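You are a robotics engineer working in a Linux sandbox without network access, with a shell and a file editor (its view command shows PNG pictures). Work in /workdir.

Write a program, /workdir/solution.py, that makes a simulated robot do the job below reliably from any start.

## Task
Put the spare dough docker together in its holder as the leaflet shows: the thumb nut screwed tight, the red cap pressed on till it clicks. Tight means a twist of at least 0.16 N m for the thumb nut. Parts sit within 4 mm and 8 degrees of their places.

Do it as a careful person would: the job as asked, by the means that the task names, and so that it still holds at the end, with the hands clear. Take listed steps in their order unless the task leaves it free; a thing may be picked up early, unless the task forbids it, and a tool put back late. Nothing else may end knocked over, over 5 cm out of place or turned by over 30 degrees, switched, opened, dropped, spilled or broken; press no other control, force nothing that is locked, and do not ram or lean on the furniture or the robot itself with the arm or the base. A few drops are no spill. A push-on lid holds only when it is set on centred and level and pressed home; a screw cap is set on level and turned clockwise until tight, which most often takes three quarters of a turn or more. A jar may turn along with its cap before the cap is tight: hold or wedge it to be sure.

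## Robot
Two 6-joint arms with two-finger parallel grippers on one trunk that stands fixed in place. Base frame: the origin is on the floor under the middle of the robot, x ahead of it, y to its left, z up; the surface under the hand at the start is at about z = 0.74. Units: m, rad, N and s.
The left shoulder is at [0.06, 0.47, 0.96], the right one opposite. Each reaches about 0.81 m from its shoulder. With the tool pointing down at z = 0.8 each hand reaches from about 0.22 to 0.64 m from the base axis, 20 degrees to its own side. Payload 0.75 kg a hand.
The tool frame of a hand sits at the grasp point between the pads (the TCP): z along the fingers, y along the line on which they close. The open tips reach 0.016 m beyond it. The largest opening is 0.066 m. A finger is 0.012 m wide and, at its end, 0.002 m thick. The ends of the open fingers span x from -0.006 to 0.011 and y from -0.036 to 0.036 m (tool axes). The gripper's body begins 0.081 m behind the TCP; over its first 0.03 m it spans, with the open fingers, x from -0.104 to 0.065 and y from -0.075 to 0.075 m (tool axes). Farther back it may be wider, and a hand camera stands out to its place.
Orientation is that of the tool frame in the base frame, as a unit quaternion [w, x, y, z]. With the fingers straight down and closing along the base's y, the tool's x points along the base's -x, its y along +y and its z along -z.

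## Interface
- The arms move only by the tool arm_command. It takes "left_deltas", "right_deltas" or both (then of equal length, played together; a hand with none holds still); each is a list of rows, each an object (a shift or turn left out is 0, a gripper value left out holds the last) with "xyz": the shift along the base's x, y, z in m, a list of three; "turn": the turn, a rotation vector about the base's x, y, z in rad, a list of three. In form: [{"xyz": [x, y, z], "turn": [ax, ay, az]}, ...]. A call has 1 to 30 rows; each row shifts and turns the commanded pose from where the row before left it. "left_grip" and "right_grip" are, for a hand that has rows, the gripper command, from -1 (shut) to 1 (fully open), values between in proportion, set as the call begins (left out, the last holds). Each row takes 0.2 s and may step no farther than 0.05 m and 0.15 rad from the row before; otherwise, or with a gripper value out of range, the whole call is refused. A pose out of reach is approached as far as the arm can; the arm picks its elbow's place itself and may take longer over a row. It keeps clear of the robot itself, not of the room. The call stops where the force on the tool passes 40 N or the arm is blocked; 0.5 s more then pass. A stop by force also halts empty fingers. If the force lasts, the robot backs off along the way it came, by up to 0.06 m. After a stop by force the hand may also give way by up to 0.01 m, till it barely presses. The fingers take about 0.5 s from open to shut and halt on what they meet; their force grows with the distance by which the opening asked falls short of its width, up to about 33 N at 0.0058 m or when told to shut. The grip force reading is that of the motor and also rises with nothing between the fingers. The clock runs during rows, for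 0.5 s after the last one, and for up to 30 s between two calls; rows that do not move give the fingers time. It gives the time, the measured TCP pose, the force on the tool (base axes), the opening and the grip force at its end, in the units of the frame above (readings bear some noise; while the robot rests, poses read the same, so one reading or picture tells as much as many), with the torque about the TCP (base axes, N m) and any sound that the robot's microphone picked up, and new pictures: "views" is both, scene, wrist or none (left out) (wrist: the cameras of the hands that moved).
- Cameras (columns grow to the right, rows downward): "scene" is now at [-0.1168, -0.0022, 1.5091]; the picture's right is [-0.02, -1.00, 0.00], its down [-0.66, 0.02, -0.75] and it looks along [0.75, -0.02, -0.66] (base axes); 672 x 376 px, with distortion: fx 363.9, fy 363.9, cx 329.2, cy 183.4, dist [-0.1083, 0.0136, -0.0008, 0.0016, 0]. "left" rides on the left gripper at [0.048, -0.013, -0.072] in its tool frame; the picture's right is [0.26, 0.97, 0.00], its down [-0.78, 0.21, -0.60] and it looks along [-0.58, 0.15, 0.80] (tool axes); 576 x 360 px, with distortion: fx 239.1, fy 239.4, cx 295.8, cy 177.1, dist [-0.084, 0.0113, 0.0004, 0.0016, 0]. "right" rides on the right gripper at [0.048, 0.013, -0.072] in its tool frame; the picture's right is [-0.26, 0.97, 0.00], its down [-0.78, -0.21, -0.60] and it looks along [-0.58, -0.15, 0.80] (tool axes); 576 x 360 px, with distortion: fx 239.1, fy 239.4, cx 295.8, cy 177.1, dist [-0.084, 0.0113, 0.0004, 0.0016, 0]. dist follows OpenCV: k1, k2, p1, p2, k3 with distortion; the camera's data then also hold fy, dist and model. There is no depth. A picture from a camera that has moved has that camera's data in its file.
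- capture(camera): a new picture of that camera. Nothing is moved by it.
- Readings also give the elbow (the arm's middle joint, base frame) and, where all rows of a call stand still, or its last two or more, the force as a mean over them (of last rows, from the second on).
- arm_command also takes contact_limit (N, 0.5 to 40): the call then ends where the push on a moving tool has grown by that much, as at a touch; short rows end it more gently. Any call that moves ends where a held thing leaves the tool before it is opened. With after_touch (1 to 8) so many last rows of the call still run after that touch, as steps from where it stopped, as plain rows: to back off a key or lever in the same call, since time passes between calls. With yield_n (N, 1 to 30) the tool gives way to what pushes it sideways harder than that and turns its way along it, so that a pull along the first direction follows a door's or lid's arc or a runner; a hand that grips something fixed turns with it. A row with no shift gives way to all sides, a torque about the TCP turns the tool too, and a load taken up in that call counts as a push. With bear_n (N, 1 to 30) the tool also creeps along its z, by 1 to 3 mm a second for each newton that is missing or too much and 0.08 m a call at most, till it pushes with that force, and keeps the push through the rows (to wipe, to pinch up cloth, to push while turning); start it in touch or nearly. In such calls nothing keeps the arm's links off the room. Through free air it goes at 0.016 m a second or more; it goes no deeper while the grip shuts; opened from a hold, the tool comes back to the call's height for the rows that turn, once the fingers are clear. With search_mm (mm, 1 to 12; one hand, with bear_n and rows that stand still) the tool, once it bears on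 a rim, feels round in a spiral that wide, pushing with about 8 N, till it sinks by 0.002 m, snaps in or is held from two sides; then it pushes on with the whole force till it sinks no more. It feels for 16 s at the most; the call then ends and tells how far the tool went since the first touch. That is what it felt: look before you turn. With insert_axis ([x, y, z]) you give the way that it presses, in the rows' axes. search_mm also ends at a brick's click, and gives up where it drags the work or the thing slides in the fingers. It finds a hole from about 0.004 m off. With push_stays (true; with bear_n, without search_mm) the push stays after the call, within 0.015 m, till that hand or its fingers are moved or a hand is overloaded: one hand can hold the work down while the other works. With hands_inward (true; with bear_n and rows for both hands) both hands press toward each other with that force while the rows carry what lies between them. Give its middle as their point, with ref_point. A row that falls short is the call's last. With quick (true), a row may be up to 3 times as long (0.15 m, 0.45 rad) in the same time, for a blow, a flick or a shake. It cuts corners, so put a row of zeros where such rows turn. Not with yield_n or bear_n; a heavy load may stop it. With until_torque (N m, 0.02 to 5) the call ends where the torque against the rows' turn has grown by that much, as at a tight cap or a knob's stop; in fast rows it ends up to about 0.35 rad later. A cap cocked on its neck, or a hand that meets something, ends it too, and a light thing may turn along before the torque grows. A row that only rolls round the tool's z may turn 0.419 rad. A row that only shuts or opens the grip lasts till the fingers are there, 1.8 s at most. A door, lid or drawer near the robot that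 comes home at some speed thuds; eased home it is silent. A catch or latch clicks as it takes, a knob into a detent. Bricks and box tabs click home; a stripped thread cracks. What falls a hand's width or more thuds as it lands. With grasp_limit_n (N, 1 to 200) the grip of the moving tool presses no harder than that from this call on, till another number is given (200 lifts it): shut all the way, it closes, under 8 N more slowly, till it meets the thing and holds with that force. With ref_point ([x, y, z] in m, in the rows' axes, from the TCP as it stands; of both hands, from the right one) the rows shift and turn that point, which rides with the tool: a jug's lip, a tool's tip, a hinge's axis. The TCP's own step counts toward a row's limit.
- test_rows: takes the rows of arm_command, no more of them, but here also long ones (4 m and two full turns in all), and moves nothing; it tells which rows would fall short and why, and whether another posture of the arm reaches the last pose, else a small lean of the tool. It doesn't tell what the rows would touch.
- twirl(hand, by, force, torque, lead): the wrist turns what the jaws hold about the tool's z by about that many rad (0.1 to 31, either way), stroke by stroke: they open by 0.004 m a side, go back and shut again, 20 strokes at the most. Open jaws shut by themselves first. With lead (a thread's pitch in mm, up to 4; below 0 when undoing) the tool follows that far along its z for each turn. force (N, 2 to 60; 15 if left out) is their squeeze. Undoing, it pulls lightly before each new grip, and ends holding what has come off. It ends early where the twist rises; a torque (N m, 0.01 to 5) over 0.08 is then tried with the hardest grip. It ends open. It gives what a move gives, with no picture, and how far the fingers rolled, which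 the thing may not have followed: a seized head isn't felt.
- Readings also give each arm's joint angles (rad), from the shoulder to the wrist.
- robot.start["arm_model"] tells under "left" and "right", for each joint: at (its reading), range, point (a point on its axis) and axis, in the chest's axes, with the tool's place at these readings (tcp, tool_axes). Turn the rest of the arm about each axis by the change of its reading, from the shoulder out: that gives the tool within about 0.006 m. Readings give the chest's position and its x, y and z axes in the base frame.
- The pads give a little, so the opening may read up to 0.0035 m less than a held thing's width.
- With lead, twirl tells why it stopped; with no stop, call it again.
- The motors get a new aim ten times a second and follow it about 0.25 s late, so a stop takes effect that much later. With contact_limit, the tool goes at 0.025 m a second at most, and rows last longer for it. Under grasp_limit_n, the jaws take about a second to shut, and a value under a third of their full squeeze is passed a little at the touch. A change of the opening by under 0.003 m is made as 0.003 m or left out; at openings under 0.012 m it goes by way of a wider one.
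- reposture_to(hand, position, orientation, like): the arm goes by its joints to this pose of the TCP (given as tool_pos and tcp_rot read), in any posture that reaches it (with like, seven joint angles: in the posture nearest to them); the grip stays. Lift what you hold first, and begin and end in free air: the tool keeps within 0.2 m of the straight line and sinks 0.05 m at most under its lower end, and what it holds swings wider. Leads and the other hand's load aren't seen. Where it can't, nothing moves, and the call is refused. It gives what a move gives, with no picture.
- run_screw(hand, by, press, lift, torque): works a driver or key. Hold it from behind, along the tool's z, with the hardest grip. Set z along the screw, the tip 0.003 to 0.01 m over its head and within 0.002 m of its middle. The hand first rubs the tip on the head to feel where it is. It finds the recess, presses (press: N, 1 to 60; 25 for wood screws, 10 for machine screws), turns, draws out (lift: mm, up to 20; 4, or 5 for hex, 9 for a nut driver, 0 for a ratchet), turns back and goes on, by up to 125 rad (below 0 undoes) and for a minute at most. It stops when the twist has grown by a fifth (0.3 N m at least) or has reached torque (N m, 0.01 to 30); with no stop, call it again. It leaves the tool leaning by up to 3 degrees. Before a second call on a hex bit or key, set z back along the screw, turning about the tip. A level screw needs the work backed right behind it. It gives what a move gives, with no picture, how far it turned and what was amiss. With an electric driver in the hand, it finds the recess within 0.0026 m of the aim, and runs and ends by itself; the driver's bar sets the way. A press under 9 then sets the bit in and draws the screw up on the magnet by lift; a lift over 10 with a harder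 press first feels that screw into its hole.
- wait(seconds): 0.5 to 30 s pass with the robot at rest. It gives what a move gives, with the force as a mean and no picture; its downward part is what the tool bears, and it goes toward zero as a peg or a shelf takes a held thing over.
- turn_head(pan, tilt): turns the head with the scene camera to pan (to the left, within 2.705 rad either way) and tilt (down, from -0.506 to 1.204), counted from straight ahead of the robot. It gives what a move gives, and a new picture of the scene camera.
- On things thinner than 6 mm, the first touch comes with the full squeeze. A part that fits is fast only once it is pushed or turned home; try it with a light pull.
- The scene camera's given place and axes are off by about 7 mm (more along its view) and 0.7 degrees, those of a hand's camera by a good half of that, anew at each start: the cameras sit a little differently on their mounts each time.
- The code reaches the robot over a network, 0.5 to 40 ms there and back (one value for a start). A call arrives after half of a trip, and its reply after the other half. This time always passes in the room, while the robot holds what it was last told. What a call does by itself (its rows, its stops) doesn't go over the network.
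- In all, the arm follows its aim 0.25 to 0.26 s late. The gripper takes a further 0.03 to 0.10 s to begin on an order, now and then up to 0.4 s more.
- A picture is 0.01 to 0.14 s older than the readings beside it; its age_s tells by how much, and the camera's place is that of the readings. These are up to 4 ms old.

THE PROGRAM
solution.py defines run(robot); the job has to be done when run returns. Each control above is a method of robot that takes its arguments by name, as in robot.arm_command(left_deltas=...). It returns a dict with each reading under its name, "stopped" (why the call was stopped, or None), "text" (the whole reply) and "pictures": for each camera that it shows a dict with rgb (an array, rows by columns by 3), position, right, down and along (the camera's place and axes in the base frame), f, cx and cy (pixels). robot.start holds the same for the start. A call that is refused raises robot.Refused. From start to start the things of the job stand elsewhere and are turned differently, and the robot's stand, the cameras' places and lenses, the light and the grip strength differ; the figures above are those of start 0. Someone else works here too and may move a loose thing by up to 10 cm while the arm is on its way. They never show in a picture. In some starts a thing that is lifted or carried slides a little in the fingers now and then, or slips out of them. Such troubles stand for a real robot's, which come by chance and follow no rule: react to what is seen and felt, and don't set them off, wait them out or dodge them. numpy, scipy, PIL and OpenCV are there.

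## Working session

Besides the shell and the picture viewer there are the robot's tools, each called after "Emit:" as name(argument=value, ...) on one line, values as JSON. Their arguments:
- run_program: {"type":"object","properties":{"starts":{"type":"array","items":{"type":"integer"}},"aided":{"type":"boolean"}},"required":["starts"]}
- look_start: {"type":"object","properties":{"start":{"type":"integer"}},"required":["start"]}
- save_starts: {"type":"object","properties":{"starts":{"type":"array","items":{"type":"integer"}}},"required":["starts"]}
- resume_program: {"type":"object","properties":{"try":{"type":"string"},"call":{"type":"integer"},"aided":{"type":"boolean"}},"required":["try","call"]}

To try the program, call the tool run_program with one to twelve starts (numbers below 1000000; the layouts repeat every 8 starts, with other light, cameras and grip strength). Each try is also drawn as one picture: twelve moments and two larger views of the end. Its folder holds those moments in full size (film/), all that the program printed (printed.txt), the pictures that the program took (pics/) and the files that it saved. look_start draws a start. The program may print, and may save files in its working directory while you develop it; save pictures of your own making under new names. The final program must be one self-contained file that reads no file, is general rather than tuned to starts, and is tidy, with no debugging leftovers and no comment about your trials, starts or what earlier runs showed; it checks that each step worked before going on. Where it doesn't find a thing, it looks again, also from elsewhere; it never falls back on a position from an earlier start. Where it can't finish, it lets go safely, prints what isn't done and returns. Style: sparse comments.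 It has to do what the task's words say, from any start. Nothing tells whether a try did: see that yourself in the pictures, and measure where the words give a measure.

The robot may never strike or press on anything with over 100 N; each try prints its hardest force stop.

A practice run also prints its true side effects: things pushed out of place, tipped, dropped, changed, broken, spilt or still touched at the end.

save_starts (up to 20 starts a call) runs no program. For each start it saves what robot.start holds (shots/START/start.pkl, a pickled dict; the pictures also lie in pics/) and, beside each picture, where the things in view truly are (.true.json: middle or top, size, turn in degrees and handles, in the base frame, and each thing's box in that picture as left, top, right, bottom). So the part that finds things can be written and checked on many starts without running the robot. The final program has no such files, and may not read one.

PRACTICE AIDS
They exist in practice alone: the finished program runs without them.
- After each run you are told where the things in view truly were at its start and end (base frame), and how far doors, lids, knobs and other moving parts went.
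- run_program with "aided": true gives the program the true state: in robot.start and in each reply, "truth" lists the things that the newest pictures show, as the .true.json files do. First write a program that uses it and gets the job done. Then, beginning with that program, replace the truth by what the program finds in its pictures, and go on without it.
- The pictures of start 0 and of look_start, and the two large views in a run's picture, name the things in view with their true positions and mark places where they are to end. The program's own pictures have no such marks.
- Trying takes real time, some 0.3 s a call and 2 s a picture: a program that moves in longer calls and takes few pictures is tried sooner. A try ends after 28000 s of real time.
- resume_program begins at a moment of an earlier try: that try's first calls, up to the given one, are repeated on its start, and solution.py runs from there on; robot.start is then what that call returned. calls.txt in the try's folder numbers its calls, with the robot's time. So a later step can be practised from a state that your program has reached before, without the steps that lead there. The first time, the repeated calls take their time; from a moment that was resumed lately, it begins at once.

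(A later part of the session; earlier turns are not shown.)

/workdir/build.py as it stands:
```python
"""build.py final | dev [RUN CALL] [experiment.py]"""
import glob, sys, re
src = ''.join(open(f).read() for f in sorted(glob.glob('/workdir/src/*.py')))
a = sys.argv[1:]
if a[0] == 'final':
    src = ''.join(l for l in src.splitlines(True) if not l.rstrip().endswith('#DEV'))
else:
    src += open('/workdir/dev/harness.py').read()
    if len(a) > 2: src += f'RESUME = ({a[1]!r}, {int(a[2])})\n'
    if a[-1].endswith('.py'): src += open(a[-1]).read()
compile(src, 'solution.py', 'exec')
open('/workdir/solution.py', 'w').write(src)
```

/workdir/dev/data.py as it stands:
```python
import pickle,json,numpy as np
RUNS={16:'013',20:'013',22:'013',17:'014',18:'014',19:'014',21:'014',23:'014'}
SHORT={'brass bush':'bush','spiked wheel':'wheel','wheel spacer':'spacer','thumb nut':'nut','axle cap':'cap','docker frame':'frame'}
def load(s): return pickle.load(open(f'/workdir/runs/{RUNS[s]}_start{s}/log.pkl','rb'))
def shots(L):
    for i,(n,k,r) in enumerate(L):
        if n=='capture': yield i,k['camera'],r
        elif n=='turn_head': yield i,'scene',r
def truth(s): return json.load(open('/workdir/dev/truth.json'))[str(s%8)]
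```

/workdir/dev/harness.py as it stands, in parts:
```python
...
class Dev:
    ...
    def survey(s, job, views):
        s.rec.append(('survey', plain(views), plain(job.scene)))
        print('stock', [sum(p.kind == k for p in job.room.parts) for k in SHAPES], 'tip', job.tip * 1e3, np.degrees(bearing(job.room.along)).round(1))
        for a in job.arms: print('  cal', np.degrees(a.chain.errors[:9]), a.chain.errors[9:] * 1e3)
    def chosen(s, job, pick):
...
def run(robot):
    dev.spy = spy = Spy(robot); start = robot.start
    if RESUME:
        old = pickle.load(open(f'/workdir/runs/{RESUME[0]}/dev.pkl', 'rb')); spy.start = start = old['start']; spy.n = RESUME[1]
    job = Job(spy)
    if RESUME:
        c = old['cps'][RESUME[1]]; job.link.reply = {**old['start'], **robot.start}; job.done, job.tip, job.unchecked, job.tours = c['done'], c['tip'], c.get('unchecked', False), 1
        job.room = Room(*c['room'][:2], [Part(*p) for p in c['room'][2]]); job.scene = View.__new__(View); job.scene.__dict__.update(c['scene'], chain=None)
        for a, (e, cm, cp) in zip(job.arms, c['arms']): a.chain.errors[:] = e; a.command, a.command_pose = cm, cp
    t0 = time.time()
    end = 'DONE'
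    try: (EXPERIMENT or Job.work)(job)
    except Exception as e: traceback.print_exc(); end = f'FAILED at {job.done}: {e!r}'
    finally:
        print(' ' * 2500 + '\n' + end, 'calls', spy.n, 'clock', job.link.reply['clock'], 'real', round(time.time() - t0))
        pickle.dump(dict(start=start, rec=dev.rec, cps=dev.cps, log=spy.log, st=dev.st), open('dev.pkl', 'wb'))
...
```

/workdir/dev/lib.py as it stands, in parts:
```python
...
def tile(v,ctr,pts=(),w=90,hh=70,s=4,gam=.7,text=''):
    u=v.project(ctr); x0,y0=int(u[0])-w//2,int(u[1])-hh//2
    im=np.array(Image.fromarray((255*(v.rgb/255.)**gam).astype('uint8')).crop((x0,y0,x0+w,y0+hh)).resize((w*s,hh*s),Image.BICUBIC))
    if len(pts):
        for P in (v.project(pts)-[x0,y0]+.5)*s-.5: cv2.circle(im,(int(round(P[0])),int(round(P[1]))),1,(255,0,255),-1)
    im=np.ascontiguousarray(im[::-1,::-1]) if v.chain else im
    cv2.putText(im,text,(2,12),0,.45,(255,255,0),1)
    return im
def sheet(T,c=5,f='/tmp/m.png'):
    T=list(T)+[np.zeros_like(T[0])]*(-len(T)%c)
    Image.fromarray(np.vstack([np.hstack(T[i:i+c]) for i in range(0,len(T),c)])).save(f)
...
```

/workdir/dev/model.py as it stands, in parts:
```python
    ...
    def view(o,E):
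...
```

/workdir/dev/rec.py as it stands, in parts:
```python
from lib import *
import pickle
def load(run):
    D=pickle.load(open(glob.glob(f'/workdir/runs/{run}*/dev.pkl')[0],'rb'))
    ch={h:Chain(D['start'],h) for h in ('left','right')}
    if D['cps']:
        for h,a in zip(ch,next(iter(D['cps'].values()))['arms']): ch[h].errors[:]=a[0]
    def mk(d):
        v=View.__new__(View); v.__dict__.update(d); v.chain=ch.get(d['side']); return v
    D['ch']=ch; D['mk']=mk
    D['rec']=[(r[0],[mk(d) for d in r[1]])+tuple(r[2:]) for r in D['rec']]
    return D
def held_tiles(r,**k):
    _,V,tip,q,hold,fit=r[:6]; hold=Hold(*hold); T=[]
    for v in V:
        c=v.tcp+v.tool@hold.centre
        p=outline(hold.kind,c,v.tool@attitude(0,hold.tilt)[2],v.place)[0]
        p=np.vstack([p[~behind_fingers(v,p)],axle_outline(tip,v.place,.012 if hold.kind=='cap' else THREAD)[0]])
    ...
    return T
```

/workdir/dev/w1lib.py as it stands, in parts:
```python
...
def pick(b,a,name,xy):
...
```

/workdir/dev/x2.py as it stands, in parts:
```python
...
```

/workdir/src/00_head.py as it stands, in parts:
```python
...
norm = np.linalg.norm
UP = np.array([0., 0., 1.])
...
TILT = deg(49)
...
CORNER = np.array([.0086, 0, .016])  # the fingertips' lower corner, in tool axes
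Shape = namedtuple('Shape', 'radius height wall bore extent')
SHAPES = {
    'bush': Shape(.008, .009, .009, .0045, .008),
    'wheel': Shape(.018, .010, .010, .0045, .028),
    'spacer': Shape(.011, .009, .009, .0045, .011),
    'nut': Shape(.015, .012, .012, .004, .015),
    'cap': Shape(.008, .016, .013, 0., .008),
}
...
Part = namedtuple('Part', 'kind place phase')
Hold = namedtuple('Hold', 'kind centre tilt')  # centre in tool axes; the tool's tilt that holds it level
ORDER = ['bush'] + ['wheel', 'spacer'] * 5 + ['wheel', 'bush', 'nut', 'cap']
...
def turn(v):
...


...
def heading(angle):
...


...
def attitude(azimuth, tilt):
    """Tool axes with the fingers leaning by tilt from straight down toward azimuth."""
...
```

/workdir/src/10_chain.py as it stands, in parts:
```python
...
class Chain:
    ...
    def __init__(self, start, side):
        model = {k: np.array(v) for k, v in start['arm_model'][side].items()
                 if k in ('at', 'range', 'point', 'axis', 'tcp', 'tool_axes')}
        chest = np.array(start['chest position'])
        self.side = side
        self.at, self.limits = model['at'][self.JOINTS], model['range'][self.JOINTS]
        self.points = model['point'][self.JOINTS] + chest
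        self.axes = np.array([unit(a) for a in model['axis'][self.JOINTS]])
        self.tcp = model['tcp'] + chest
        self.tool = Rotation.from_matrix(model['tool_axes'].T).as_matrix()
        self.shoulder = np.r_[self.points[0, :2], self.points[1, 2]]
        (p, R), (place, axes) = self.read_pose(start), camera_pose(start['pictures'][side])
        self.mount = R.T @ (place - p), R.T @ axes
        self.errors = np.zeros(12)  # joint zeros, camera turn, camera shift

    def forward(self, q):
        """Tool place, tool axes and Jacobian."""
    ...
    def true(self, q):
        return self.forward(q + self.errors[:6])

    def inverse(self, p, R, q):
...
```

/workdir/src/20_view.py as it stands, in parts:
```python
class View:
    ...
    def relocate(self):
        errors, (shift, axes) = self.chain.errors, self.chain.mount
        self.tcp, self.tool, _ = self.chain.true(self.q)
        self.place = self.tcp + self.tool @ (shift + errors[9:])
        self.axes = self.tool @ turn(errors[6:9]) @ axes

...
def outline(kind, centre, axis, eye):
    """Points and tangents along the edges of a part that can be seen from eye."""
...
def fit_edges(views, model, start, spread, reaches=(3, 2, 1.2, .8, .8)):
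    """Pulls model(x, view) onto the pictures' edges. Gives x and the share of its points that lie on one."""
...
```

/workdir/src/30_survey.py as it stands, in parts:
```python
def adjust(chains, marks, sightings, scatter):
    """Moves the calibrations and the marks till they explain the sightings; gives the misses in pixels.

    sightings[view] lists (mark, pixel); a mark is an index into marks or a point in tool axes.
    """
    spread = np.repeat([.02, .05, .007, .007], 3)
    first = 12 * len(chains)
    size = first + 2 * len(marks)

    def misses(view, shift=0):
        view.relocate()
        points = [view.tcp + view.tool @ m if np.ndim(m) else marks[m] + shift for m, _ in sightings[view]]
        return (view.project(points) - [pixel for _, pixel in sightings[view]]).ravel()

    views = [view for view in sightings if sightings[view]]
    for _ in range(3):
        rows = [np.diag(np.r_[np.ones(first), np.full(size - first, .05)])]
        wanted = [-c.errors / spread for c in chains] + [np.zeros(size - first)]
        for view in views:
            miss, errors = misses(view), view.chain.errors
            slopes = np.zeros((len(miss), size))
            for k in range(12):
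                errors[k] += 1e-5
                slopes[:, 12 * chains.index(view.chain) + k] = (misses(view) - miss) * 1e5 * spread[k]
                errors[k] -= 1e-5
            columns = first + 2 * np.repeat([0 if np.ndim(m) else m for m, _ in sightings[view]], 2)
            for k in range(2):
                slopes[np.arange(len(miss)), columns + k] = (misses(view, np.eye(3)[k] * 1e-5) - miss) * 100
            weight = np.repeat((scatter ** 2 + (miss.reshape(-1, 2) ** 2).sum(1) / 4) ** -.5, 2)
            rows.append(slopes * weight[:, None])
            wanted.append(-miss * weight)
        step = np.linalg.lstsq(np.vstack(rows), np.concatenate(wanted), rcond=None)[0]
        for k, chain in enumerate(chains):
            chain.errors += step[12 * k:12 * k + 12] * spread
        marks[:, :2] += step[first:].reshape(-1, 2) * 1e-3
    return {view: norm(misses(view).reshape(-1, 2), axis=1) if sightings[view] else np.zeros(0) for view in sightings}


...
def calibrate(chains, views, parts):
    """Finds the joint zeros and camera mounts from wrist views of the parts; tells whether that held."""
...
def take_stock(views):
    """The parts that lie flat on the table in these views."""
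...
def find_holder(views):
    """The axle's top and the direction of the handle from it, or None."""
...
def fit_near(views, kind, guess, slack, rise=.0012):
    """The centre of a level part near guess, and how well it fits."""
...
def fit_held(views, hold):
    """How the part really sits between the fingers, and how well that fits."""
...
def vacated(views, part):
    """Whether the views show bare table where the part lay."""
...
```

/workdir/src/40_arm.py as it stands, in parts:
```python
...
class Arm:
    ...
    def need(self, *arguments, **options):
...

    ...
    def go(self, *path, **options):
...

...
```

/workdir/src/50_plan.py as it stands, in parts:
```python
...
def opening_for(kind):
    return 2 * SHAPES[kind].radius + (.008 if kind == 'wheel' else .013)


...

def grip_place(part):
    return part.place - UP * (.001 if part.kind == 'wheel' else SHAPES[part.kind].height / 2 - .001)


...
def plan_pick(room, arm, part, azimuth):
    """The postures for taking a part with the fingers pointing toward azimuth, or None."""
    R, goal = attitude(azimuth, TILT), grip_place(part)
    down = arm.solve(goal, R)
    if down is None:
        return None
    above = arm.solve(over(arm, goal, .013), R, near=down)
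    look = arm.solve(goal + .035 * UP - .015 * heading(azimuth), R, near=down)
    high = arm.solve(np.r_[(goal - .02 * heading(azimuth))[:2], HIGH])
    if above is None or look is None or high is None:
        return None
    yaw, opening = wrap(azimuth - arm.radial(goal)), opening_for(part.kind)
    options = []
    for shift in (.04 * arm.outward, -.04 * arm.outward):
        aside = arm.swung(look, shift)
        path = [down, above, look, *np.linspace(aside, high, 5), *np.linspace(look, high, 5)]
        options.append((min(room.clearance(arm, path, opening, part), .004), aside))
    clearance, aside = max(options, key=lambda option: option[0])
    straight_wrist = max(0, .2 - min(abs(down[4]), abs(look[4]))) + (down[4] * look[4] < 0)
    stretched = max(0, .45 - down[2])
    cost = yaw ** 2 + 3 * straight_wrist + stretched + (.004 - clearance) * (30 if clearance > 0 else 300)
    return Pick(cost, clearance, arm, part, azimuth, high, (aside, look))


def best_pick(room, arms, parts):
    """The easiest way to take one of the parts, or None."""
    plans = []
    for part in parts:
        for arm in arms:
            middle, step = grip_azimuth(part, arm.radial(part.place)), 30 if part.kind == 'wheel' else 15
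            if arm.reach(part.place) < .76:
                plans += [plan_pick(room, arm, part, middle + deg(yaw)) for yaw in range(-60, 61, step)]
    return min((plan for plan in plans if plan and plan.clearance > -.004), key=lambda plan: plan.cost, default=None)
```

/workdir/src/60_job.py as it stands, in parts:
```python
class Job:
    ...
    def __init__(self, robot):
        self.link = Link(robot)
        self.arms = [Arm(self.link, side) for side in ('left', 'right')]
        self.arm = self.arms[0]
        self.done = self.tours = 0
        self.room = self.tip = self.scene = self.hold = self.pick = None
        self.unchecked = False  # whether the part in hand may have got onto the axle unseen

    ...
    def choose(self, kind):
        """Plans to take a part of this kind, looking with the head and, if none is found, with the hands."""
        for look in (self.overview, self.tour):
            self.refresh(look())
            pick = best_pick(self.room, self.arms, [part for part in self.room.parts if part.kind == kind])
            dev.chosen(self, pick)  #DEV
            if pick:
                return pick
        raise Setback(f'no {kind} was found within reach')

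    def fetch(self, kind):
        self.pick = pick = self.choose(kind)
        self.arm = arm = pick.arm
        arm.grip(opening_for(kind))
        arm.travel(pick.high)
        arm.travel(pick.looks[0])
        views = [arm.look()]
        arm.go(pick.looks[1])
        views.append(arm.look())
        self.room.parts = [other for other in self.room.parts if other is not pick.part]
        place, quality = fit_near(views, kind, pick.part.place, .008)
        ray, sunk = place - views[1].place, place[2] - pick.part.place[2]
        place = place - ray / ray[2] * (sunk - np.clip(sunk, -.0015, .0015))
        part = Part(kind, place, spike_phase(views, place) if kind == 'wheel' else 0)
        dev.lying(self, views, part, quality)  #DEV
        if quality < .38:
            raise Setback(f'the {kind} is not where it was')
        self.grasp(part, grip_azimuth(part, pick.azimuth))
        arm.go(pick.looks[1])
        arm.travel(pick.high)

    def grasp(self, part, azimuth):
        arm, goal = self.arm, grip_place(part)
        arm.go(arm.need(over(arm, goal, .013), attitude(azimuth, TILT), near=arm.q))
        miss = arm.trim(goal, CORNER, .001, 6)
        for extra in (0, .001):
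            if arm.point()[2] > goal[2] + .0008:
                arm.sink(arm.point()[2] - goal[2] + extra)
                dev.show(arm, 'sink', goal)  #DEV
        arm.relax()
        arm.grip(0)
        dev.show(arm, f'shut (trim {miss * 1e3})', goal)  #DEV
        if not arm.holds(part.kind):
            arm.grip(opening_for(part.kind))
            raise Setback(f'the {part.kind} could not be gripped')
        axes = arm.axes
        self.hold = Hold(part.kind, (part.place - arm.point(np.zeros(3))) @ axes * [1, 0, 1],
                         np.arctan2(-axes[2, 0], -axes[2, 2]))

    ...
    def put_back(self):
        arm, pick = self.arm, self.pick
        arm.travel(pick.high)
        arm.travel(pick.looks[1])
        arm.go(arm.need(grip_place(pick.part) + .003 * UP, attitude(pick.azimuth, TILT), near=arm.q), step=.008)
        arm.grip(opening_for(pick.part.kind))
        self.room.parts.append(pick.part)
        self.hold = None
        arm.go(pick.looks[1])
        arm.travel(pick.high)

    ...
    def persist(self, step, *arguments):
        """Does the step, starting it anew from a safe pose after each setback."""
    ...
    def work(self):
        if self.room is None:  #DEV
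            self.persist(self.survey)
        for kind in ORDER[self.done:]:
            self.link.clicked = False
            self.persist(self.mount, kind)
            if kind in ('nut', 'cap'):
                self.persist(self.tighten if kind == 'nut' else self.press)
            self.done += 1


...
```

View /tmp/m.png

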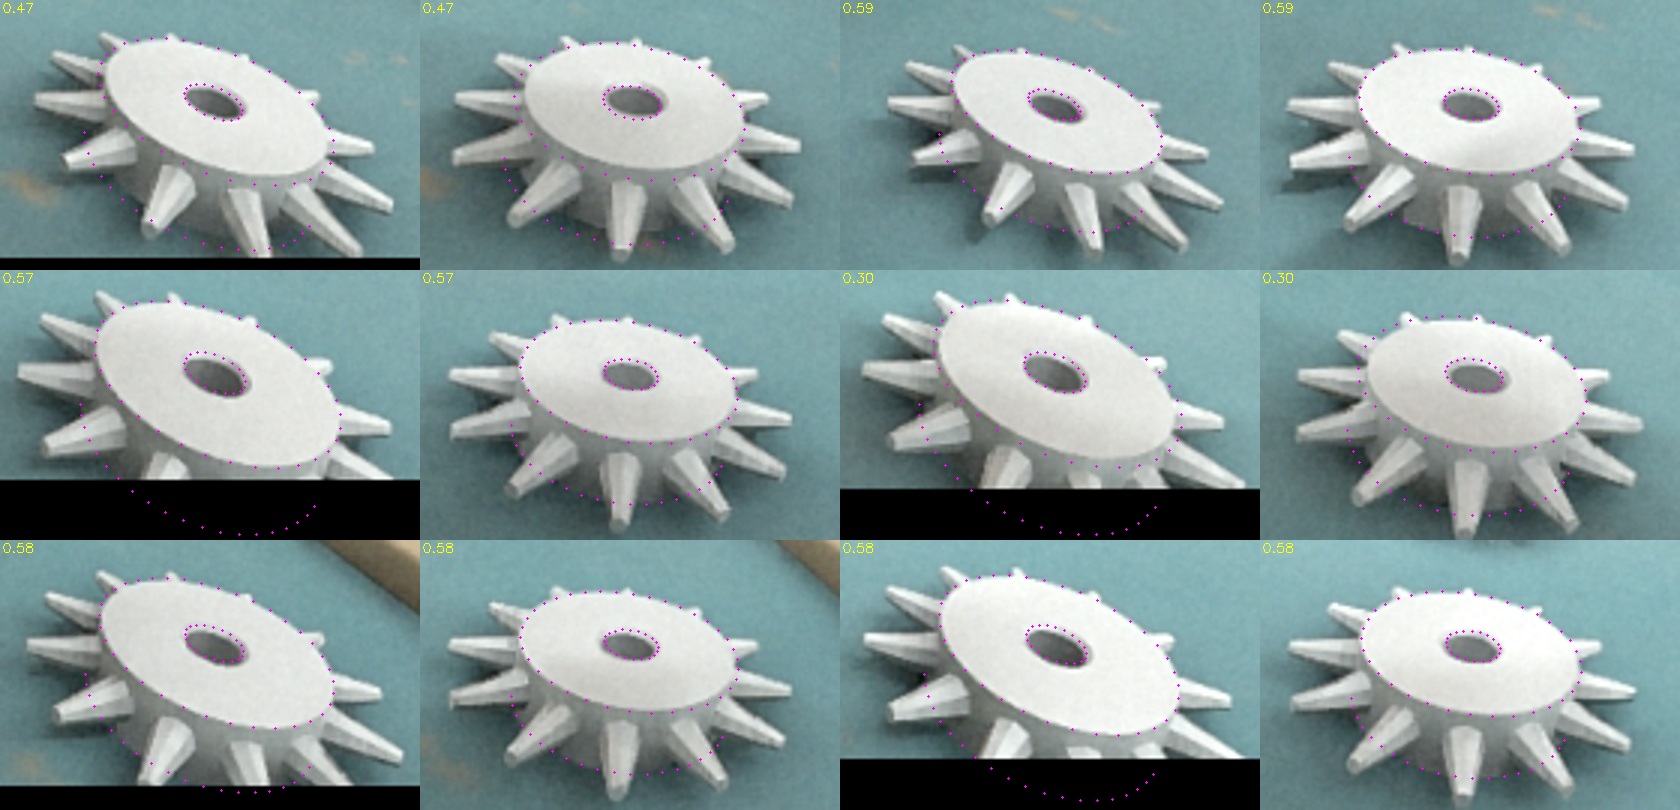

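```bash
cd /workdir; cat > /tmp/b.py <<'E'
import sys; sys.path.insert(0,'/workdir/dev')
from rec import *
import lib
R=[]
for s in (24,26,27,28,29,31):
    D=load(f'020_start{s}')
    R+=[(r[1],Part(*r[2])) for r in D['rec'] if r[0]=='lying' and r[3]>.25]
for kind in SHAPES:
    X=[]
    for V,part in R:
        if part.kind!=kind: continue
        p,q=fit_near(V,kind,part.place,.003,.0036)
        S=lib.SHAPES[kind]
        def model(x,view):
            lib.SHAPES[kind]=S._replace(radius=S.radius+x[3],bore=S.bore and S.bore+x[4],height=S.height+x[5],wall=S.wall+x[5])
            o=outline(kind,x[:3],UP,view.place); lib.SHAPES[kind]=S; return o
        x,q2=fit_edges(V,model,np.r_[p,0,0,0],[.003]*3+[.001]*3,(2,1.2,.8,.8,.8))
        X.append(np.r_[(x-np.r_[p,0,0,0])*1e3,q,q2])
    X=np.array(X); print(kind,len(X),np.median(X,0),X.std(0),X[:,-2:].min(0))
E
python3 /tmp/b.py
```

```text
bush 12 [-0.35 -0.25  0.24 -0.1   0.3  -0.14  0.85  0.88] [0.16 0.3  0.09 0.05 0.36 0.1  0.03 0.05] [0.81 0.82]
wheel 36 [-1.25  0.76  0.85 -0.4   0.36 -0.07  0.62  0.71] [0.48 0.68 0.24 0.12 0.16 0.09 0.05 0.05] [0.5  0.63]
spacer 30 [-0.31 -0.27  0.27 -0.07  0.3  -0.06  0.86  0.9 ] [0.26 0.3  0.16 0.09 0.25 0.09 0.06 0.07] [0.63 0.7 ]
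nut 6 [-0.3  -0.13  0.25  0.08  0.3  -0.36  0.83  0.88] [0.16 0.05 0.12 0.04 0.12 0.08 0.05 0.03] [0.71 0.81]
cap 5 [-1.19 -0.64  0.51 -0.38  0.   -0.18  0.75  0.98] [0.45 0.31 0.22 0.08 0.   0.13 0.1  0.01] [0.68 0.96]
```

```bash
cd /workdir; cat > dev/stats.py <<'E'
"""stats.py RUNGLOB: insertion and grasp statistics from printed.txt"""
import sys,glob,re,numpy as np
np.set_printoptions(precision=2,suppress=True,linewidth=190)
def vec(s): return np.array(s.split(),float)
S={}
for f in sorted(sum((glob.glob(f'/workdir/runs/{g}*/printed.txt') for g in sys.argv[1:]),[])):
    cur=None
    for l in open(f):
        m=re.match(r'== (\d+) (\w+)',l)
        if m: cur=dict(f=f.split('/')[-2],n=m[1],above=[],enter=[],lower=[],sight=[],shut=[],sink=[],side=''); S.setdefault(m[2],[]).append(cur)
        if cur is None: continue
        m=re.match(r'\s+(above|enter|lower|shut|sink).*#\d+ r\d+ \[(.*?)\] e\[.*?\] F\[(.*?)\]',l)
        if m: cur[m[1]].append(np.r_[vec(m[2]),vec(m[3])])
        m=re.match(r'\s+sight #\d+ tip.*? d\[(.*?)\] q (\S+) hold.*? d\[(.*?)\] (\S+) q (\S+)',l)
        if m: cur['sight'].append(np.r_[vec(m[1]),float(m[2]),vec(m[3]),float(m[4]),float(m[5])])
for k,L in S.items():
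    L=[c for c in L if c['enter']]
    print(k,len(L),'tries',np.bincount([len(c['above']) for c in L]),'sinks',np.bincount([len(c['enter']) for c in L]), [(c['f'][-2:],c['n'],len(c['above'])) for c in L if len(c['above'])>1])
    for key,i in (('sink',-1),('shut',0),('sight',0),('enter',-1),('lower',0),('lower',-1)):
        X=np.array([c[key][i] for c in L if c[key]])
        if len(X): print(f'   {key:6}',X.mean(0),'sd',X.std(0),*(['min q',X[:,[3,8]].min(0)] if key=='sight' else []))
E
python3 dev/stats.py 016 019
```

```text
bush 10 tries [ 0 10] sinks [ 0 10] []
   sink   [ 0.3  -0.2  -0.3  -1.72 -0.02  3.97] sd [0.61 0.86 0.93 3.31 0.77 1.99]
   shut   [ 0.4  -0.04 -0.09  0.68 -0.13  0.23] sd [0.64 1.12 0.97 0.8  0.36 0.62]
   sight  [-0.45  0.44 -0.59  0.82  1.1  -0.05 -0.4  -0.36  0.86] sd [1.41 0.82 0.59 0.13 2.1  0.08 1.25 0.91 0.04] min q [0.57 0.8 ]
   enter  [-0.59 -0.19 -6.88 -0.63  0.08  1.01] sd [0.32 0.24 0.99 1.4  0.53 0.67]
   lower  [-1.06 -0.57 62.7   0.7  -0.05  2.15] sd [ 0.59  0.61 52.82  0.67  0.49  0.98]
   lower  [-0.51  0.13 -1.43 -2.05 -0.37  2.41] sd [0.7  0.72 1.17 2.24 0.51 0.74]
wheel 35 tries [ 0 34  1] sinks [ 0 33  1  1] [('29', '9', 2)]
   sink   [ 0.2  -0.07  0.08 -1.15 -0.02  3.15] sd [0.7  0.67 0.85 1.34 0.6  1.89]
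   shut   [ 0.9  -0.1   1.63  0.34 -0.03  0.43] sd [0.72 0.77 0.74 1.15 0.48 0.79]
   sight  [ 0.03 -0.49  0.18  0.86  1.47 -0.    0.39 -0.21  0.71] sd [1.42 1.54 0.7  0.06 0.88 0.04 1.07 0.38 0.05] min q [0.66 0.6 ]
   enter  [-0.7   0.11 -7.17 -0.65  0.18  1.01] sd [0.58 0.43 1.79 2.75 0.5  0.95]
   lower  [-1.23  0.73 49.97  1.2   0.19  1.76] sd [ 0.65  0.77 32.01  0.98  0.63  0.46]
   lower  [-0.71  0.72 -0.84 -1.    0.28  3.  ] sd [0.87 0.76 1.33 3.52 0.49 1.18]
spacer 30 tries [ 0 29  0  1] sinks [ 0 27  2  0  0  1] [('28', '2', 3)]
   sink   [-0.05  0.01 -0.1  -1.31 -0.13  3.29] sd [0.61 0.81 0.75 1.91 0.49 2.22]
   shut   [0.13 0.05 0.14 0.4  0.2  0.07] sd [0.8  1.16 0.85 1.2  0.6  0.48]
   sight  [ 0.4   0.25 -0.28  0.84  0.68 -0.06 -0.14 -0.33  0.89] sd [1.73 1.53 0.65 0.09 1.86 0.05 0.93 0.18 0.03] min q [0.65 0.82]
   enter  [-0.84 -0.19 -6.49 -1.08 -0.11  1.16] sd [0.48 0.39 1.35 1.22 0.49 0.69]
   lower  [-0.85 -0.3  49.63  1.18 -0.16  1.8 ] sd [ 0.59  0.56 26.63  0.91  0.53  0.54]
   lower  [-0.63 -0.04 -1.32  0.26 -0.08  2.17] sd [0.8  0.87 1.44 2.24 0.47 0.66]
nut 4 tries [0 4] sinks [0 3 1] []
   sink   [ 0.2  -0.2   0.2  -0.88  0.45  2.65] sd [0.41 0.87 0.29 1.   0.52 1.52]
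   shut   [ 0.6   0.23  0.57 -0.75  0.1   0.05] sd [0.56 0.9  0.42 1.06 0.14 0.46]
   sight  [-0.65 -1.   -0.07  0.84  1.98 -0.05 -0.3  -0.15  0.83] sd [1.32 0.86 0.29 0.08 1.65 0.05 0.33 0.17 0.05] min q [0.75 0.75]
   enter  [-0.85 -0.   -7.8  -1.07  0.18  1.32] sd [0.6  0.55 1.2  2.03 0.22 0.78]
   lower  [-0.73 -0.57 -2.7  -0.83 -0.03  3.13] sd [0.26 0.26 0.43 1.56 0.53 0.86]
   lower  [-0.73 -0.57 -2.7  -0.83 -0.03  3.13] sd [0.26 0.26 0.43 1.56 0.53 0.86]
cap 4 tries [0 4] sinks [0 3 1] []
   sink   [ 0.6   0.07 -0.15 -1.32 -0.12  2.67] sd [0.35 0.53 0.49 0.93 0.23 1.16]
   shut   [ 0.78  0.   -0.08 -0.17 -0.35 -0.1 ] sd [0.31 0.64 0.51 0.4  0.36 0.72]
   sight  [ 1.95  0.13 -0.15  0.82  0.23  0.03  0.07 -1.75  0.93] sd [1.4  1.22 0.32 0.05 1.32 0.04 0.89 1.04 0.02] min q [0.75 0.9 ]
   enter  [-0.2   0.1  -6.62 -0.85 -0.12  1.82] sd [0.32 0.51 0.38 0.51 0.33 0.64]
```

```bash
cd /workdir; cat > /tmp/b.py <<'E'
import sys; sys.path.insert(0,'/workdir/dev')
from rec import *
import lib
R=[]
for s in (24,25,28,30):
    D=load(f'019_start{s}')
    R+=[r for r in D['rec'] if r[0]=='sight']
old=dict(lib.SHAPES)
new={'bush': Shape(.0079, .009, .009, .0048, .008),'wheel': Shape(.0176, .010, .010, .0048, .028),'spacer': Shape(.0109, .009, .009, .0048, .011),'nut': Shape(.015, .0117, .0117, .0043, .015),'cap': Shape(.0076, .016, .013, 0., .008)}
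for kind in SHAPES:
  for S in (old,new):
    lib.SHAPES.update(S); X=[]
    for r in [r for r in R if r[4][0]==kind][:12]:
        h,q=fit_held(r[1],Hold(*r[6])); A=attitude(0,h.tilt)
        X.append(np.r_[A@(h.centre-CORNER)*1e3,A@(h.centre-r[6][1])*1e3,np.degrees(h.tilt-r[6][2]),q])
    X=np.array(X); print(kind,len(X),X.mean(0),X.std(0))
E
python3 /tmp/b.py
```

```text
bush 7 [-0.06 -0.09  3.42  0.28 -0.09  0.35 -0.14  0.85] [1.28 0.06 0.39 0.69 0.06 0.57 0.99 0.03]
bush 7 [-0.43 -0.07  3.54 -0.09 -0.07  0.46 -0.32  0.87] [1.28 0.05 0.33 0.67 0.05 0.57 0.65 0.06]
wheel 12 [ 0.2  -0.    0.    1.4  -0.    1.1  -0.26  0.71] [0.38 0.03 0.15 0.73 0.03 0.45 0.28 0.02]
wheel 12 [-0.58  0.01  0.21  0.61  0.01  1.31 -0.52  0.78] [0.27 0.03 0.16 0.68 0.03 0.45 0.26 0.02]
spacer 12 [-0.3  -0.08  3.43 -0.18 -0.07  0.37 -0.45  0.89] [0.93 0.04 0.35 0.37 0.04 0.33 0.63 0.04]
spacer 12 [-0.74 -0.06  3.56 -0.62 -0.04  0.51 -0.49  0.93] [0.93 0.05 0.36 0.4  0.05 0.33 0.69 0.02]
nut 3 [ 0.77 -0.1   4.16  1.21 -0.1  -0.17 -0.05  0.82] [1.65 0.04 0.66 1.19 0.04 0.21 0.09 0.06]
nut 3 [-0.47  0.01  4.63 -0.02  0.01  0.3   0.03  0.87] [1.45 0.02 0.64 0.99 0.02 0.19 0.11 0.04]
cap 3 [-0.88 -0.04  7.48 -0.35 -0.04  0.51 -1.15  0.94] [1.13 0.02 0.08 0.86 0.02 0.49 0.26 0.01]
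cap 3 [-1.16 -0.06  7.17 -0.46 -0.06  0.21  0.24  0.97] [0.94 0.03 0.15 0.63 0.03 0.52 0.19 0.01]
```

```bash
cd /workdir; python3 - <<'E'
def sub(p,*pairs):
    s=open(p).read()
    for a,b in pairs:
        assert s.count(a)==1,(p,a,s.count(a))
        s=s.replace(a,b)
    open(p,'w').write(s)
sub('src/00_head.py',
("Shape(.008, .009, .009, .0045, .008)","Shape(.0079, .009, .009, .0048, .008)"),
("Shape(.018, .010, .010, .0045, .028)","Shape(.0176, .010, .010, .0048, .028)"),
("Shape(.011, .009, .009, .0045, .011)","Shape(.0109, .009, .009, .0048, .011)"),
("Shape(.015, .012, .012, .004, .015)","Shape(.015, .012, .012, .0043, .015)"),
("Shape(.008, .016, .013, 0., .008)","Shape(.0076, .016, .013, 0., .008)"))
sub('src/10_chain.py',
("np.zeros(12)  # joint zeros, camera turn, camera shift","np.zeros(14)  # joint zeros, camera turn, camera shift, lean of the arm's foot"),
("        return self.forward(q + self.errors[:6])\n",
"""        (p, R, J), lean = self.forward(q + self.errors[:6]), turn([*self.errors[12:], 0])
        return self.shoulder + lean @ (p - self.shoulder), lean @ R, np.vstack([lean @ J[:3], lean @ J[3:]])
"""))
sub('src/20_view.py',("errors[9:])","errors[9:12])"))
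sub('src/30_survey.py',
("""    spread = np.repeat([.02, .05, .007, .007], 3)
    first = 12 * len(chains)
""","""    spread = np.repeat([.02, .05, .007, .007, .006], [3, 3, 3, 3, 2])
    each = len(spread)
    first = each * len(chains)
"""),
("for k in range(12):","for k in range(each):"),
("12 * chains.index","each * chains.index"),
("step[12 * k:12 * k + 12]","step[each * k:each * (k + 1)]"))
sub('src/50_plan.py',
("(.008 if kind","(.009 if kind"),
("""def grip_place(part):
    return part.place - UP * (.001 if part.kind == 'wheel' else SHAPES[part.kind].height / 2 - .001)
""","""def grip_place(part, azimuth):
    \"\"\"Where the fingertips' lower corners go: into the gaps of a wheel's spikes, else just off the table.\"\"\"
    if part.kind == 'wheel':
        return part.place + .0007 * heading(azimuth) - .0005 * UP
    return part.place - UP * (SHAPES[part.kind].height / 2 - .001)
"""),
("attitude(azimuth, TILT), grip_place(part)","attitude(azimuth, TILT), grip_place(part, azimuth)"),
("- .015 * heading(azimuth)","- (.01 + SHAPES[part.kind].extent / 2) * heading(azimuth)"),
('''def best_pick(room, arms, parts):
    """The easiest way to take one of the parts, or None."""
    plans = []
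''','''def best_pick(room, arms, parts, tried):
    """The easiest way to take one of the parts, unlike the ways tried before; or None."""
    def cost(plan):
        return plan.cost + sum(.3 + (old.arm is plan.arm and abs(old.azimuth - plan.azimuth) < .15)
                               for old in tried if norm(old.part.place - plan.part.place) < .02)

    plans = []
'''),
("key=lambda plan: plan.cost, default","key=cost, default"))
sub('src/60_job.py',
("        self.unchecked = False  # whether","        self.tried = []\n        self.unchecked = False  # whether"),
("if part.kind == kind])\n            dev","if part.kind == kind], self.tried)\n            dev"),
("        self.arm = arm = pick.arm\n","        self.arm = arm = pick.arm\n        self.tried.append(pick)\n"),
("""        place, quality = fit_near(views, kind, pick.part.place, .008)
        ray, sunk = place - views[1].place, place[2] - pick.part.place[2]
        place = place - ray / ray[2] * (sunk - np.clip(sunk, -.0015, .0015))
""","""        place, quality = fit_near(views, kind, pick.part.place, .01, .0036)
"""),
("        if quality < .38:\n","        if quality < .45 or vacated(views, part):\n"),
("arm, goal = self.arm, grip_place(part)","arm, goal = self.arm, grip_place(part, azimuth)"),
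("        arm.go(arm.need(grip_place(pick.part) + .003 * UP, attitude(pick.azimuth, TILT), near=arm.q), step=.008)\n",
"        goal = grip_place(pick.part, pick.azimuth) + .003 * UP\n        arm.go(arm.need(goal, attitude(pick.azimuth, TILT), near=arm.q), step=.008)\n"),
("""        if self.room is None:  #DEV
            self.persist(self.survey)
""","""        self.persist(self.survey)
"""))
sub('dev/harness.py',
("        c = old['cps']","        job.survey = lambda: None\n        c = old['cps']"),
("a.chain.errors[9:] * 1e3)","a.chain.errors[9:] * 1e3)  # "),
("a.chain.errors[:] = e;","a.chain.errors[:len(e)] = e;"))
sub('dev/rec.py',("ch[h].errors[:]=a[0]","ch[h].errors[:len(a[0])]=a[0]"))
sub('dev/x2.py',("[part])","[part], [])"))
E
cat > /tmp/b.py <<'E'
import sys; sys.path.insert(0,'/workdir/dev')
from rec import *
for s in (24,26,27,28,29,31):
    D=load(f'020_start{s}'); t=time.time()
    r=D['rec'][0]; V=r[1]; ch=list(D['ch'].values())
    for c in ch: c.errors[:]=0
    for v in V: v.relocate()
    scene=D['mk'](r[2]); rough=take_stock([scene])
    ok=calibrate(ch,V,rough); parts=take_stock(V); h=find_holder(V)
    print(s,len(rough),ok,[sum(p.kind==k for p in parts) for k in SHAPES],h[0]*1e3,[c.errors[12:]*1e3 for c in ch],round(time.time()-t,1))
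    X=[]
    for r in D['rec']:
        if r[0]=='lying':
            for v in r[1]: v.relocate()
            old=Part(*r[4]); p=min(parts,key=lambda p:norm(p.place-old.place)); t=time.time()
            x,q=fit_near(r[1],p.kind,p.place,.01,.0036); vac=vacated(r[1],Part(p.kind,x,0))
            if q<.6 or vac: print('   ',p.kind,q,vac,(x-p.place)*1e3)
            if q>.4: X.append(np.r_[(x-p.place)*1e3,q,time.time()-t])
    X=np.array(X); print('   ',X.mean(0),abs(X).max(0),X[:,3].min())
D=load('019_start25')
for r in D['rec']:
    if r[0]=='lying' and r[3]<.5:
        p=Part(*r[4]); x,q=fit_near(r[1],p.kind,p.place,.01,.0036); print(p.kind,q,vacated(r[1],Part(p.kind,x,0)))
E
python3 /tmp/b.py
```

```text
24 14 True [2, 6, 5, 1, 1] [538.11 -67.79 924.  ] [array([0.29, 2.18]), array([0.36, 0.81])] 5.3
    [-0.12 -0.14 -0.4   0.85  0.28] [0.92 1.32 0.93 0.98 0.36] 0.7039473684210527
26 15 True [2, 6, 5, 1, 1] [538.48  33.55 924.  ] [array([-0.51,  4.01]), array([0.06, 1.3 ])] 5.4
    cap 0.07142857142857142 True [8.44 2.78 3.52]
    [-0.19  0.05 -0.27  0.86  0.28] [1.   1.43 1.55 0.97 0.31] 0.7236842105263158
27 16 True [2, 6, 5, 1, 1] [531.36  38.34 924.  ] [array([ 4.69, -6.98]), array([-0.54, -5.31])] 5.6
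    [-0.68 -0.07 -0.64  0.81  0.27] [2.2  1.51 1.69 0.93 0.3 ] 0.6907894736842105
28 16 True [2, 6, 5, 1, 1] [529.22 -73.4  924.  ] [array([-4.93, -1.67]), array([-3.21, -8.91])] 5.3
    [0.21 0.41 0.28 0.82 0.28] [1.25 1.4  2.16 0.98 0.31] 0.6578947368421053
29 16 True [2, 6, 5, 1, 1] [538.63 -64.27 924.  ] [array([5.06, 7.51]), array([4.74, 1.48])] 5.7
    [-0.2  -0.21  0.07  0.83  0.28] [1.32 1.21 0.83 0.96 0.31] 0.6710526315789473
31 15 True [2, 6, 5, 1, 1] [535.99  26.82 924.  ] [array([-4.31,  5.75]), array([-5.76, -0.58])] 5.9
    [0.18 0.52 0.   0.87 0.28] [1.31 1.   0.59 0.97 0.32] 0.6644736842105263
spacer 0.48863636363636365 False
nut 0.4375 False
```

```bash
cd /workdir; cat > /tmp/b.py <<'E'
import sys; sys.path.insert(0,'/workdir/dev')
from rec import *
D=load('019_start25'); T=[]
for r in D['rec']:
    if r[0]=='lying' and r[3]<.5:
        p=Part(*r[4]); x,q=fit_near(r[1],p.kind,p.place,.01,.0036); print(p.kind,q,(x-p.place)*1e3,r[3])
        T+=[tile(v,x,outline(p.kind,x,UP,v.place)[0],w=200,hh=130,s=2,text=f'{q:.2f}') for v in r[1]]
sheet(T,4)
E
python3 /tmp/b.py
```

```text
spacer 0.48863636363636365 [-3.03 -6.29  0.09] 0.4375
nut 0.4375 [ 2.86 -7.13 -3.02] 0.44886363636363635
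```

View /tmp/m.png

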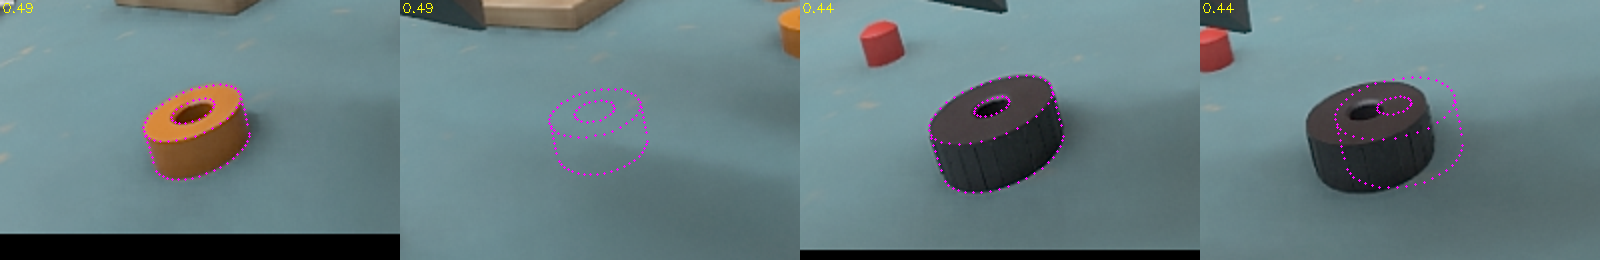

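```bash
cd /workdir; sed -i 's/if quality < .45 or vacated(views, part):/if quality < .5 or vacated(views[1:], part):/' src/60_job.py
cat > dev/x3.py <<'E'
def EXPERIMENT(job):
    job.persist(job.survey)
    for kind in ORDER[job.done:-1]:
        job.persist(job.mount, kind); job.done += 1
E
python3 build.py dev dev/x3.py
```

```text
(no output)
```

Emit:
run_program(starts=[32,33,34,35,36,37,38,39,40,41,42,43], aided=true)

```text
start 32: the program ran to its end; ended at 644 s after 580 calls; force stops 0; side effects: none; picture: runs/021_start32/film.png
truly, at the start (base frame, m): brass bush middle [0.665, -0.129, 0.744], turned -69.0 degrees; spiked wheel middle [0.421, 0.05, 0.745], turned -72.0 degrees; wheel spacer middle [0.48, -0.126, 0.744], turned -65.0 degrees; spiked wheel middle [0.421, 0.158, 0.745], turned -59.0 degrees; wheel spacer middle [0.548, -0.141, 0.744], turned -106.0 degrees; spiked wheel middle [0.475, 0.254, 0.745], turned -92.0 degrees; wheel spacer middle [0.518, -0.361, 0.744], turned -82.0 degrees; spiked wheel middle [0.525, 0.021, 0.745], turned -48.0 degrees; wheel spacer middle [0.535, -0.207, 0.744], turned -79.0 degrees; spiked wheel middle [0.563, 0.134, 0.745], turned -75.0 degrees; wheel spacer middle [0.59, -0.275, 0.744], turned -83.0 degrees; spiked wheel middle [0.6, 0.237, 0.745], turned -36.0 degrees; brass bush middle [0.607, -0.228, 0.744], turned -76.0 degrees; thumb nut middle [0.356, -0.3, 0.746], turned -129.0 degrees; axle cap middle [0.547, -0.299, 0.748], turned -114.0 degrees; docker frame middle [0.626, -0.07, 0.838], turned -90.0 degrees
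truly, at the end (base frame, m): brass bush middle [0.534, -0.072, 0.893], turned -70.0 degrees; spiked wheel middle [0.534, -0.071, 0.809], turned -71.0 degrees; wheel spacer middle [0.534, -0.071, 0.837], turned -64.0 degrees; spiked wheel middle [0.534, -0.07, 0.79], turned -63.0 degrees; wheel spacer middle [0.534, -0.072, 0.874], turned -115.0 degrees; spiked wheel middle [0.534, -0.071, 0.827], turned -123.0 degrees; wheel spacer middle [0.534, -0.071, 0.856], turned -59.0 degrees; spiked wheel middle [0.534, -0.072, 0.865], turned -65.0 degrees; spiked wheel middle [0.534, -0.072, 0.884], turned -93.0 degrees; wheel spacer middle [0.534, -0.071, 0.818], turned -71.0 degrees; spiked wheel middle [0.534, -0.071, 0.846], turned -65.0 degrees; thumb nut middle [0.534, -0.072, 0.913], turned -119.0 degrees; axle cap middle [0.547, -0.299, 0.748], turned -114.0 degrees; docker frame middle [0.625, -0.07, 0.838], turned -89.0 degrees
                                                                                                                                                                                                                                                                                                                                                                                                                                                                                                                                                                                                                                                                                                                                                                                                                                                                                                                                                                                                                                                                                                                                                                                                                                                                                                                                                                                                                                                                                                          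                                                                                                                                                                                                                                                                                                                                                                                                                                                                                                                                                                                                                                                                                                                                                                                                                                                                                                                                                                                                                                                     
DONE calls 574 clock 644.5 real 830

start 33: the program ran to its end; ended at 728 s after 644 calls; force stops 0; side effects: none; picture: runs/021_start33/film.png
truly, at the start (base frame, m): brass bush middle [0.647, -0.11, 0.744], turned -117.0 degrees; spiked wheel middle [0.453, 0.054, 0.745], turned -116.0 degrees; wheel spacer middle [0.438, -0.065, 0.744], turned -87.0 degrees; spiked wheel middle [0.463, 0.176, 0.745], turned -105.0 degrees; wheel spacer middle [0.381, -0.038, 0.744], turned -103.0 degrees; spiked wheel middle [0.478, 0.386, 0.745], turned -43.0 degrees; wheel spacer middle [0.391, -0.153, 0.744], turned -60.0 degrees; spiked wheel middle [0.58, 0.123, 0.745], turned -75.0 degrees; wheel spacer middle [0.5, -0.108, 0.744], turned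 -34.0 degrees; spiked wheel middle [0.586, 0.241, 0.745], turned -38.0 degrees; wheel spacer middle [0.55, -0.088, 0.744], turned -78.0 degrees; spiked wheel middle [0.583, 0.391, 0.745], turned -50.0 degrees; brass bush middle [0.597, -0.043, 0.744], turned -88.0 degrees; thumb nut middle [0.522, -0.32, 0.746], turned -118.0 degrees; axle cap middle [0.6, -0.242, 0.748], turned -68.0 degrees
truly, at the end (base frame, m): spiked wheel middle [0.534, 0.029, 0.809], turned -116.0 degrees; wheel spacer middle [0.534, 0.029, 0.818], turned -86.0 degrees; spiked wheel middle [0.535, 0.029, 0.827], turned -102.0 degrees; wheel spacer middle [0.535, 0.028, 0.856], turned -97.0 degrees; spiked wheel middle [0.534, 0.029, 0.846], turned -78.0 degrees; spiked wheel middle [0.535, 0.028, 0.884], turned -86.0 degrees; wheel spacer middle [0.535, 0.029, 0.837], turned -10.0 degrees; spiked wheel middle [0.534, 0.029, 0.79], turned -58.0 degrees; wheel spacer middle [0.535, 0.028, 0.874], turned -83.0 degrees; spiked wheel middle [0.535, 0.028, 0.865], turned -86.0 degrees; thumb nut middle [0.535, 0.028, 0.913], turned -89.0 degrees; axle cap middle [0.6, -0.242, 0.748], turned -68.0 degrees; dough docker leaflet middle [0.805, 0.3, 0.873], turned -105.0 degrees
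                                                                                                                                                                                                                                                                                                                                                                                                                                                                                                                                                                                                                                                                                                                                                                                                                                                                                                                                                                                                                                                                                                                                                                                                                                                                                                                                                                                                                                                                                                                                                                                                                                                                                                                                                                                                                                                                                                                                                                                                                                                                                                                                                                                                                                                                                                                                                                                                                                                                                                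                                                              
DONE calls 638 clock 728.1 real 1040

start 34: the program ran to its end; ended at 665 s after 578 calls; force stops 0; side effects: none; picture: runs/021_start34/film.png
truly, at the start (base frame, m): brass bush middle [0.467, 0.029, 0.744], turned -51.0 degrees; spiked wheel middle [0.449, 0.152, 0.745], turned -50.0 degrees; wheel spacer middle [0.54, -0.201, 0.744], turned -104.0 degrees; spiked wheel middle [0.467, 0.251, 0.745], turned -53.0 degrees; wheel spacer middle [0.423, -0.099, 0.744], turned -69.0 degrees; spiked wheel middle [0.405, 0.363, 0.745], turned -57.0 degrees; wheel spacer middle [0.529, -0.296, 0.744], turned -84.0 degrees; spiked wheel middle [0.68, 0.198, 0.745], turned -61.0 degrees; wheel spacer middle [0.515, -0.05, 0.744], turned -96.0 degrees; spiked wheel middle [0.586, 0.199, 0.745], turned -59.0 degrees; wheel spacer middle [0.444, -0.047, 0.744], turned -45.0 degrees; spiked wheel middle [0.613, 0.326, 0.745], turned -20.0 degrees; brass bush middle [0.653, -0.098, 0.744], turned -82.0 degrees; thumb nut middle [0.362, -0.185, 0.746], turned -107.0 degrees; axle cap middle [0.644, -0.313, 0.748], turned -66.0 degrees; docker frame middle [0.626, 0.03, 0.838], turned -90.0 degrees
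truly, at the end (base frame, m): brass bush middle [0.535, 0.031, 0.893], turned -42.0 degrees; spiked wheel middle [0.534, 0.031, 0.79], turned -60.0 degrees; wheel spacer middle [0.535, 0.031, 0.837], turned -92.0 degrees; spiked wheel middle [0.535, 0.031, 0.827], turned -62.0 degrees; wheel spacer middle [0.535, 0.031, 0.874], turned -37.0 degrees; spiked wheel middle [0.535, 0.031, 0.809], turned -95.0 degrees; spiked wheel middle [0.535, 0.031, 0.884], turned -58.0 degrees; wheel spacer middle [0.535, 0.031, 0.856], turned -106.0 degrees; spiked wheel middle [0.535, 0.031, 0.865], turned -87.0 degrees; spiked wheel middle [0.535, 0.03, 0.846], turned -56.0 degrees; thumb nut middle [0.535, 0.03, 0.913], turned -85.0 degrees; axle cap middle [0.644, -0.313, 0.748], turned -66.0 degrees
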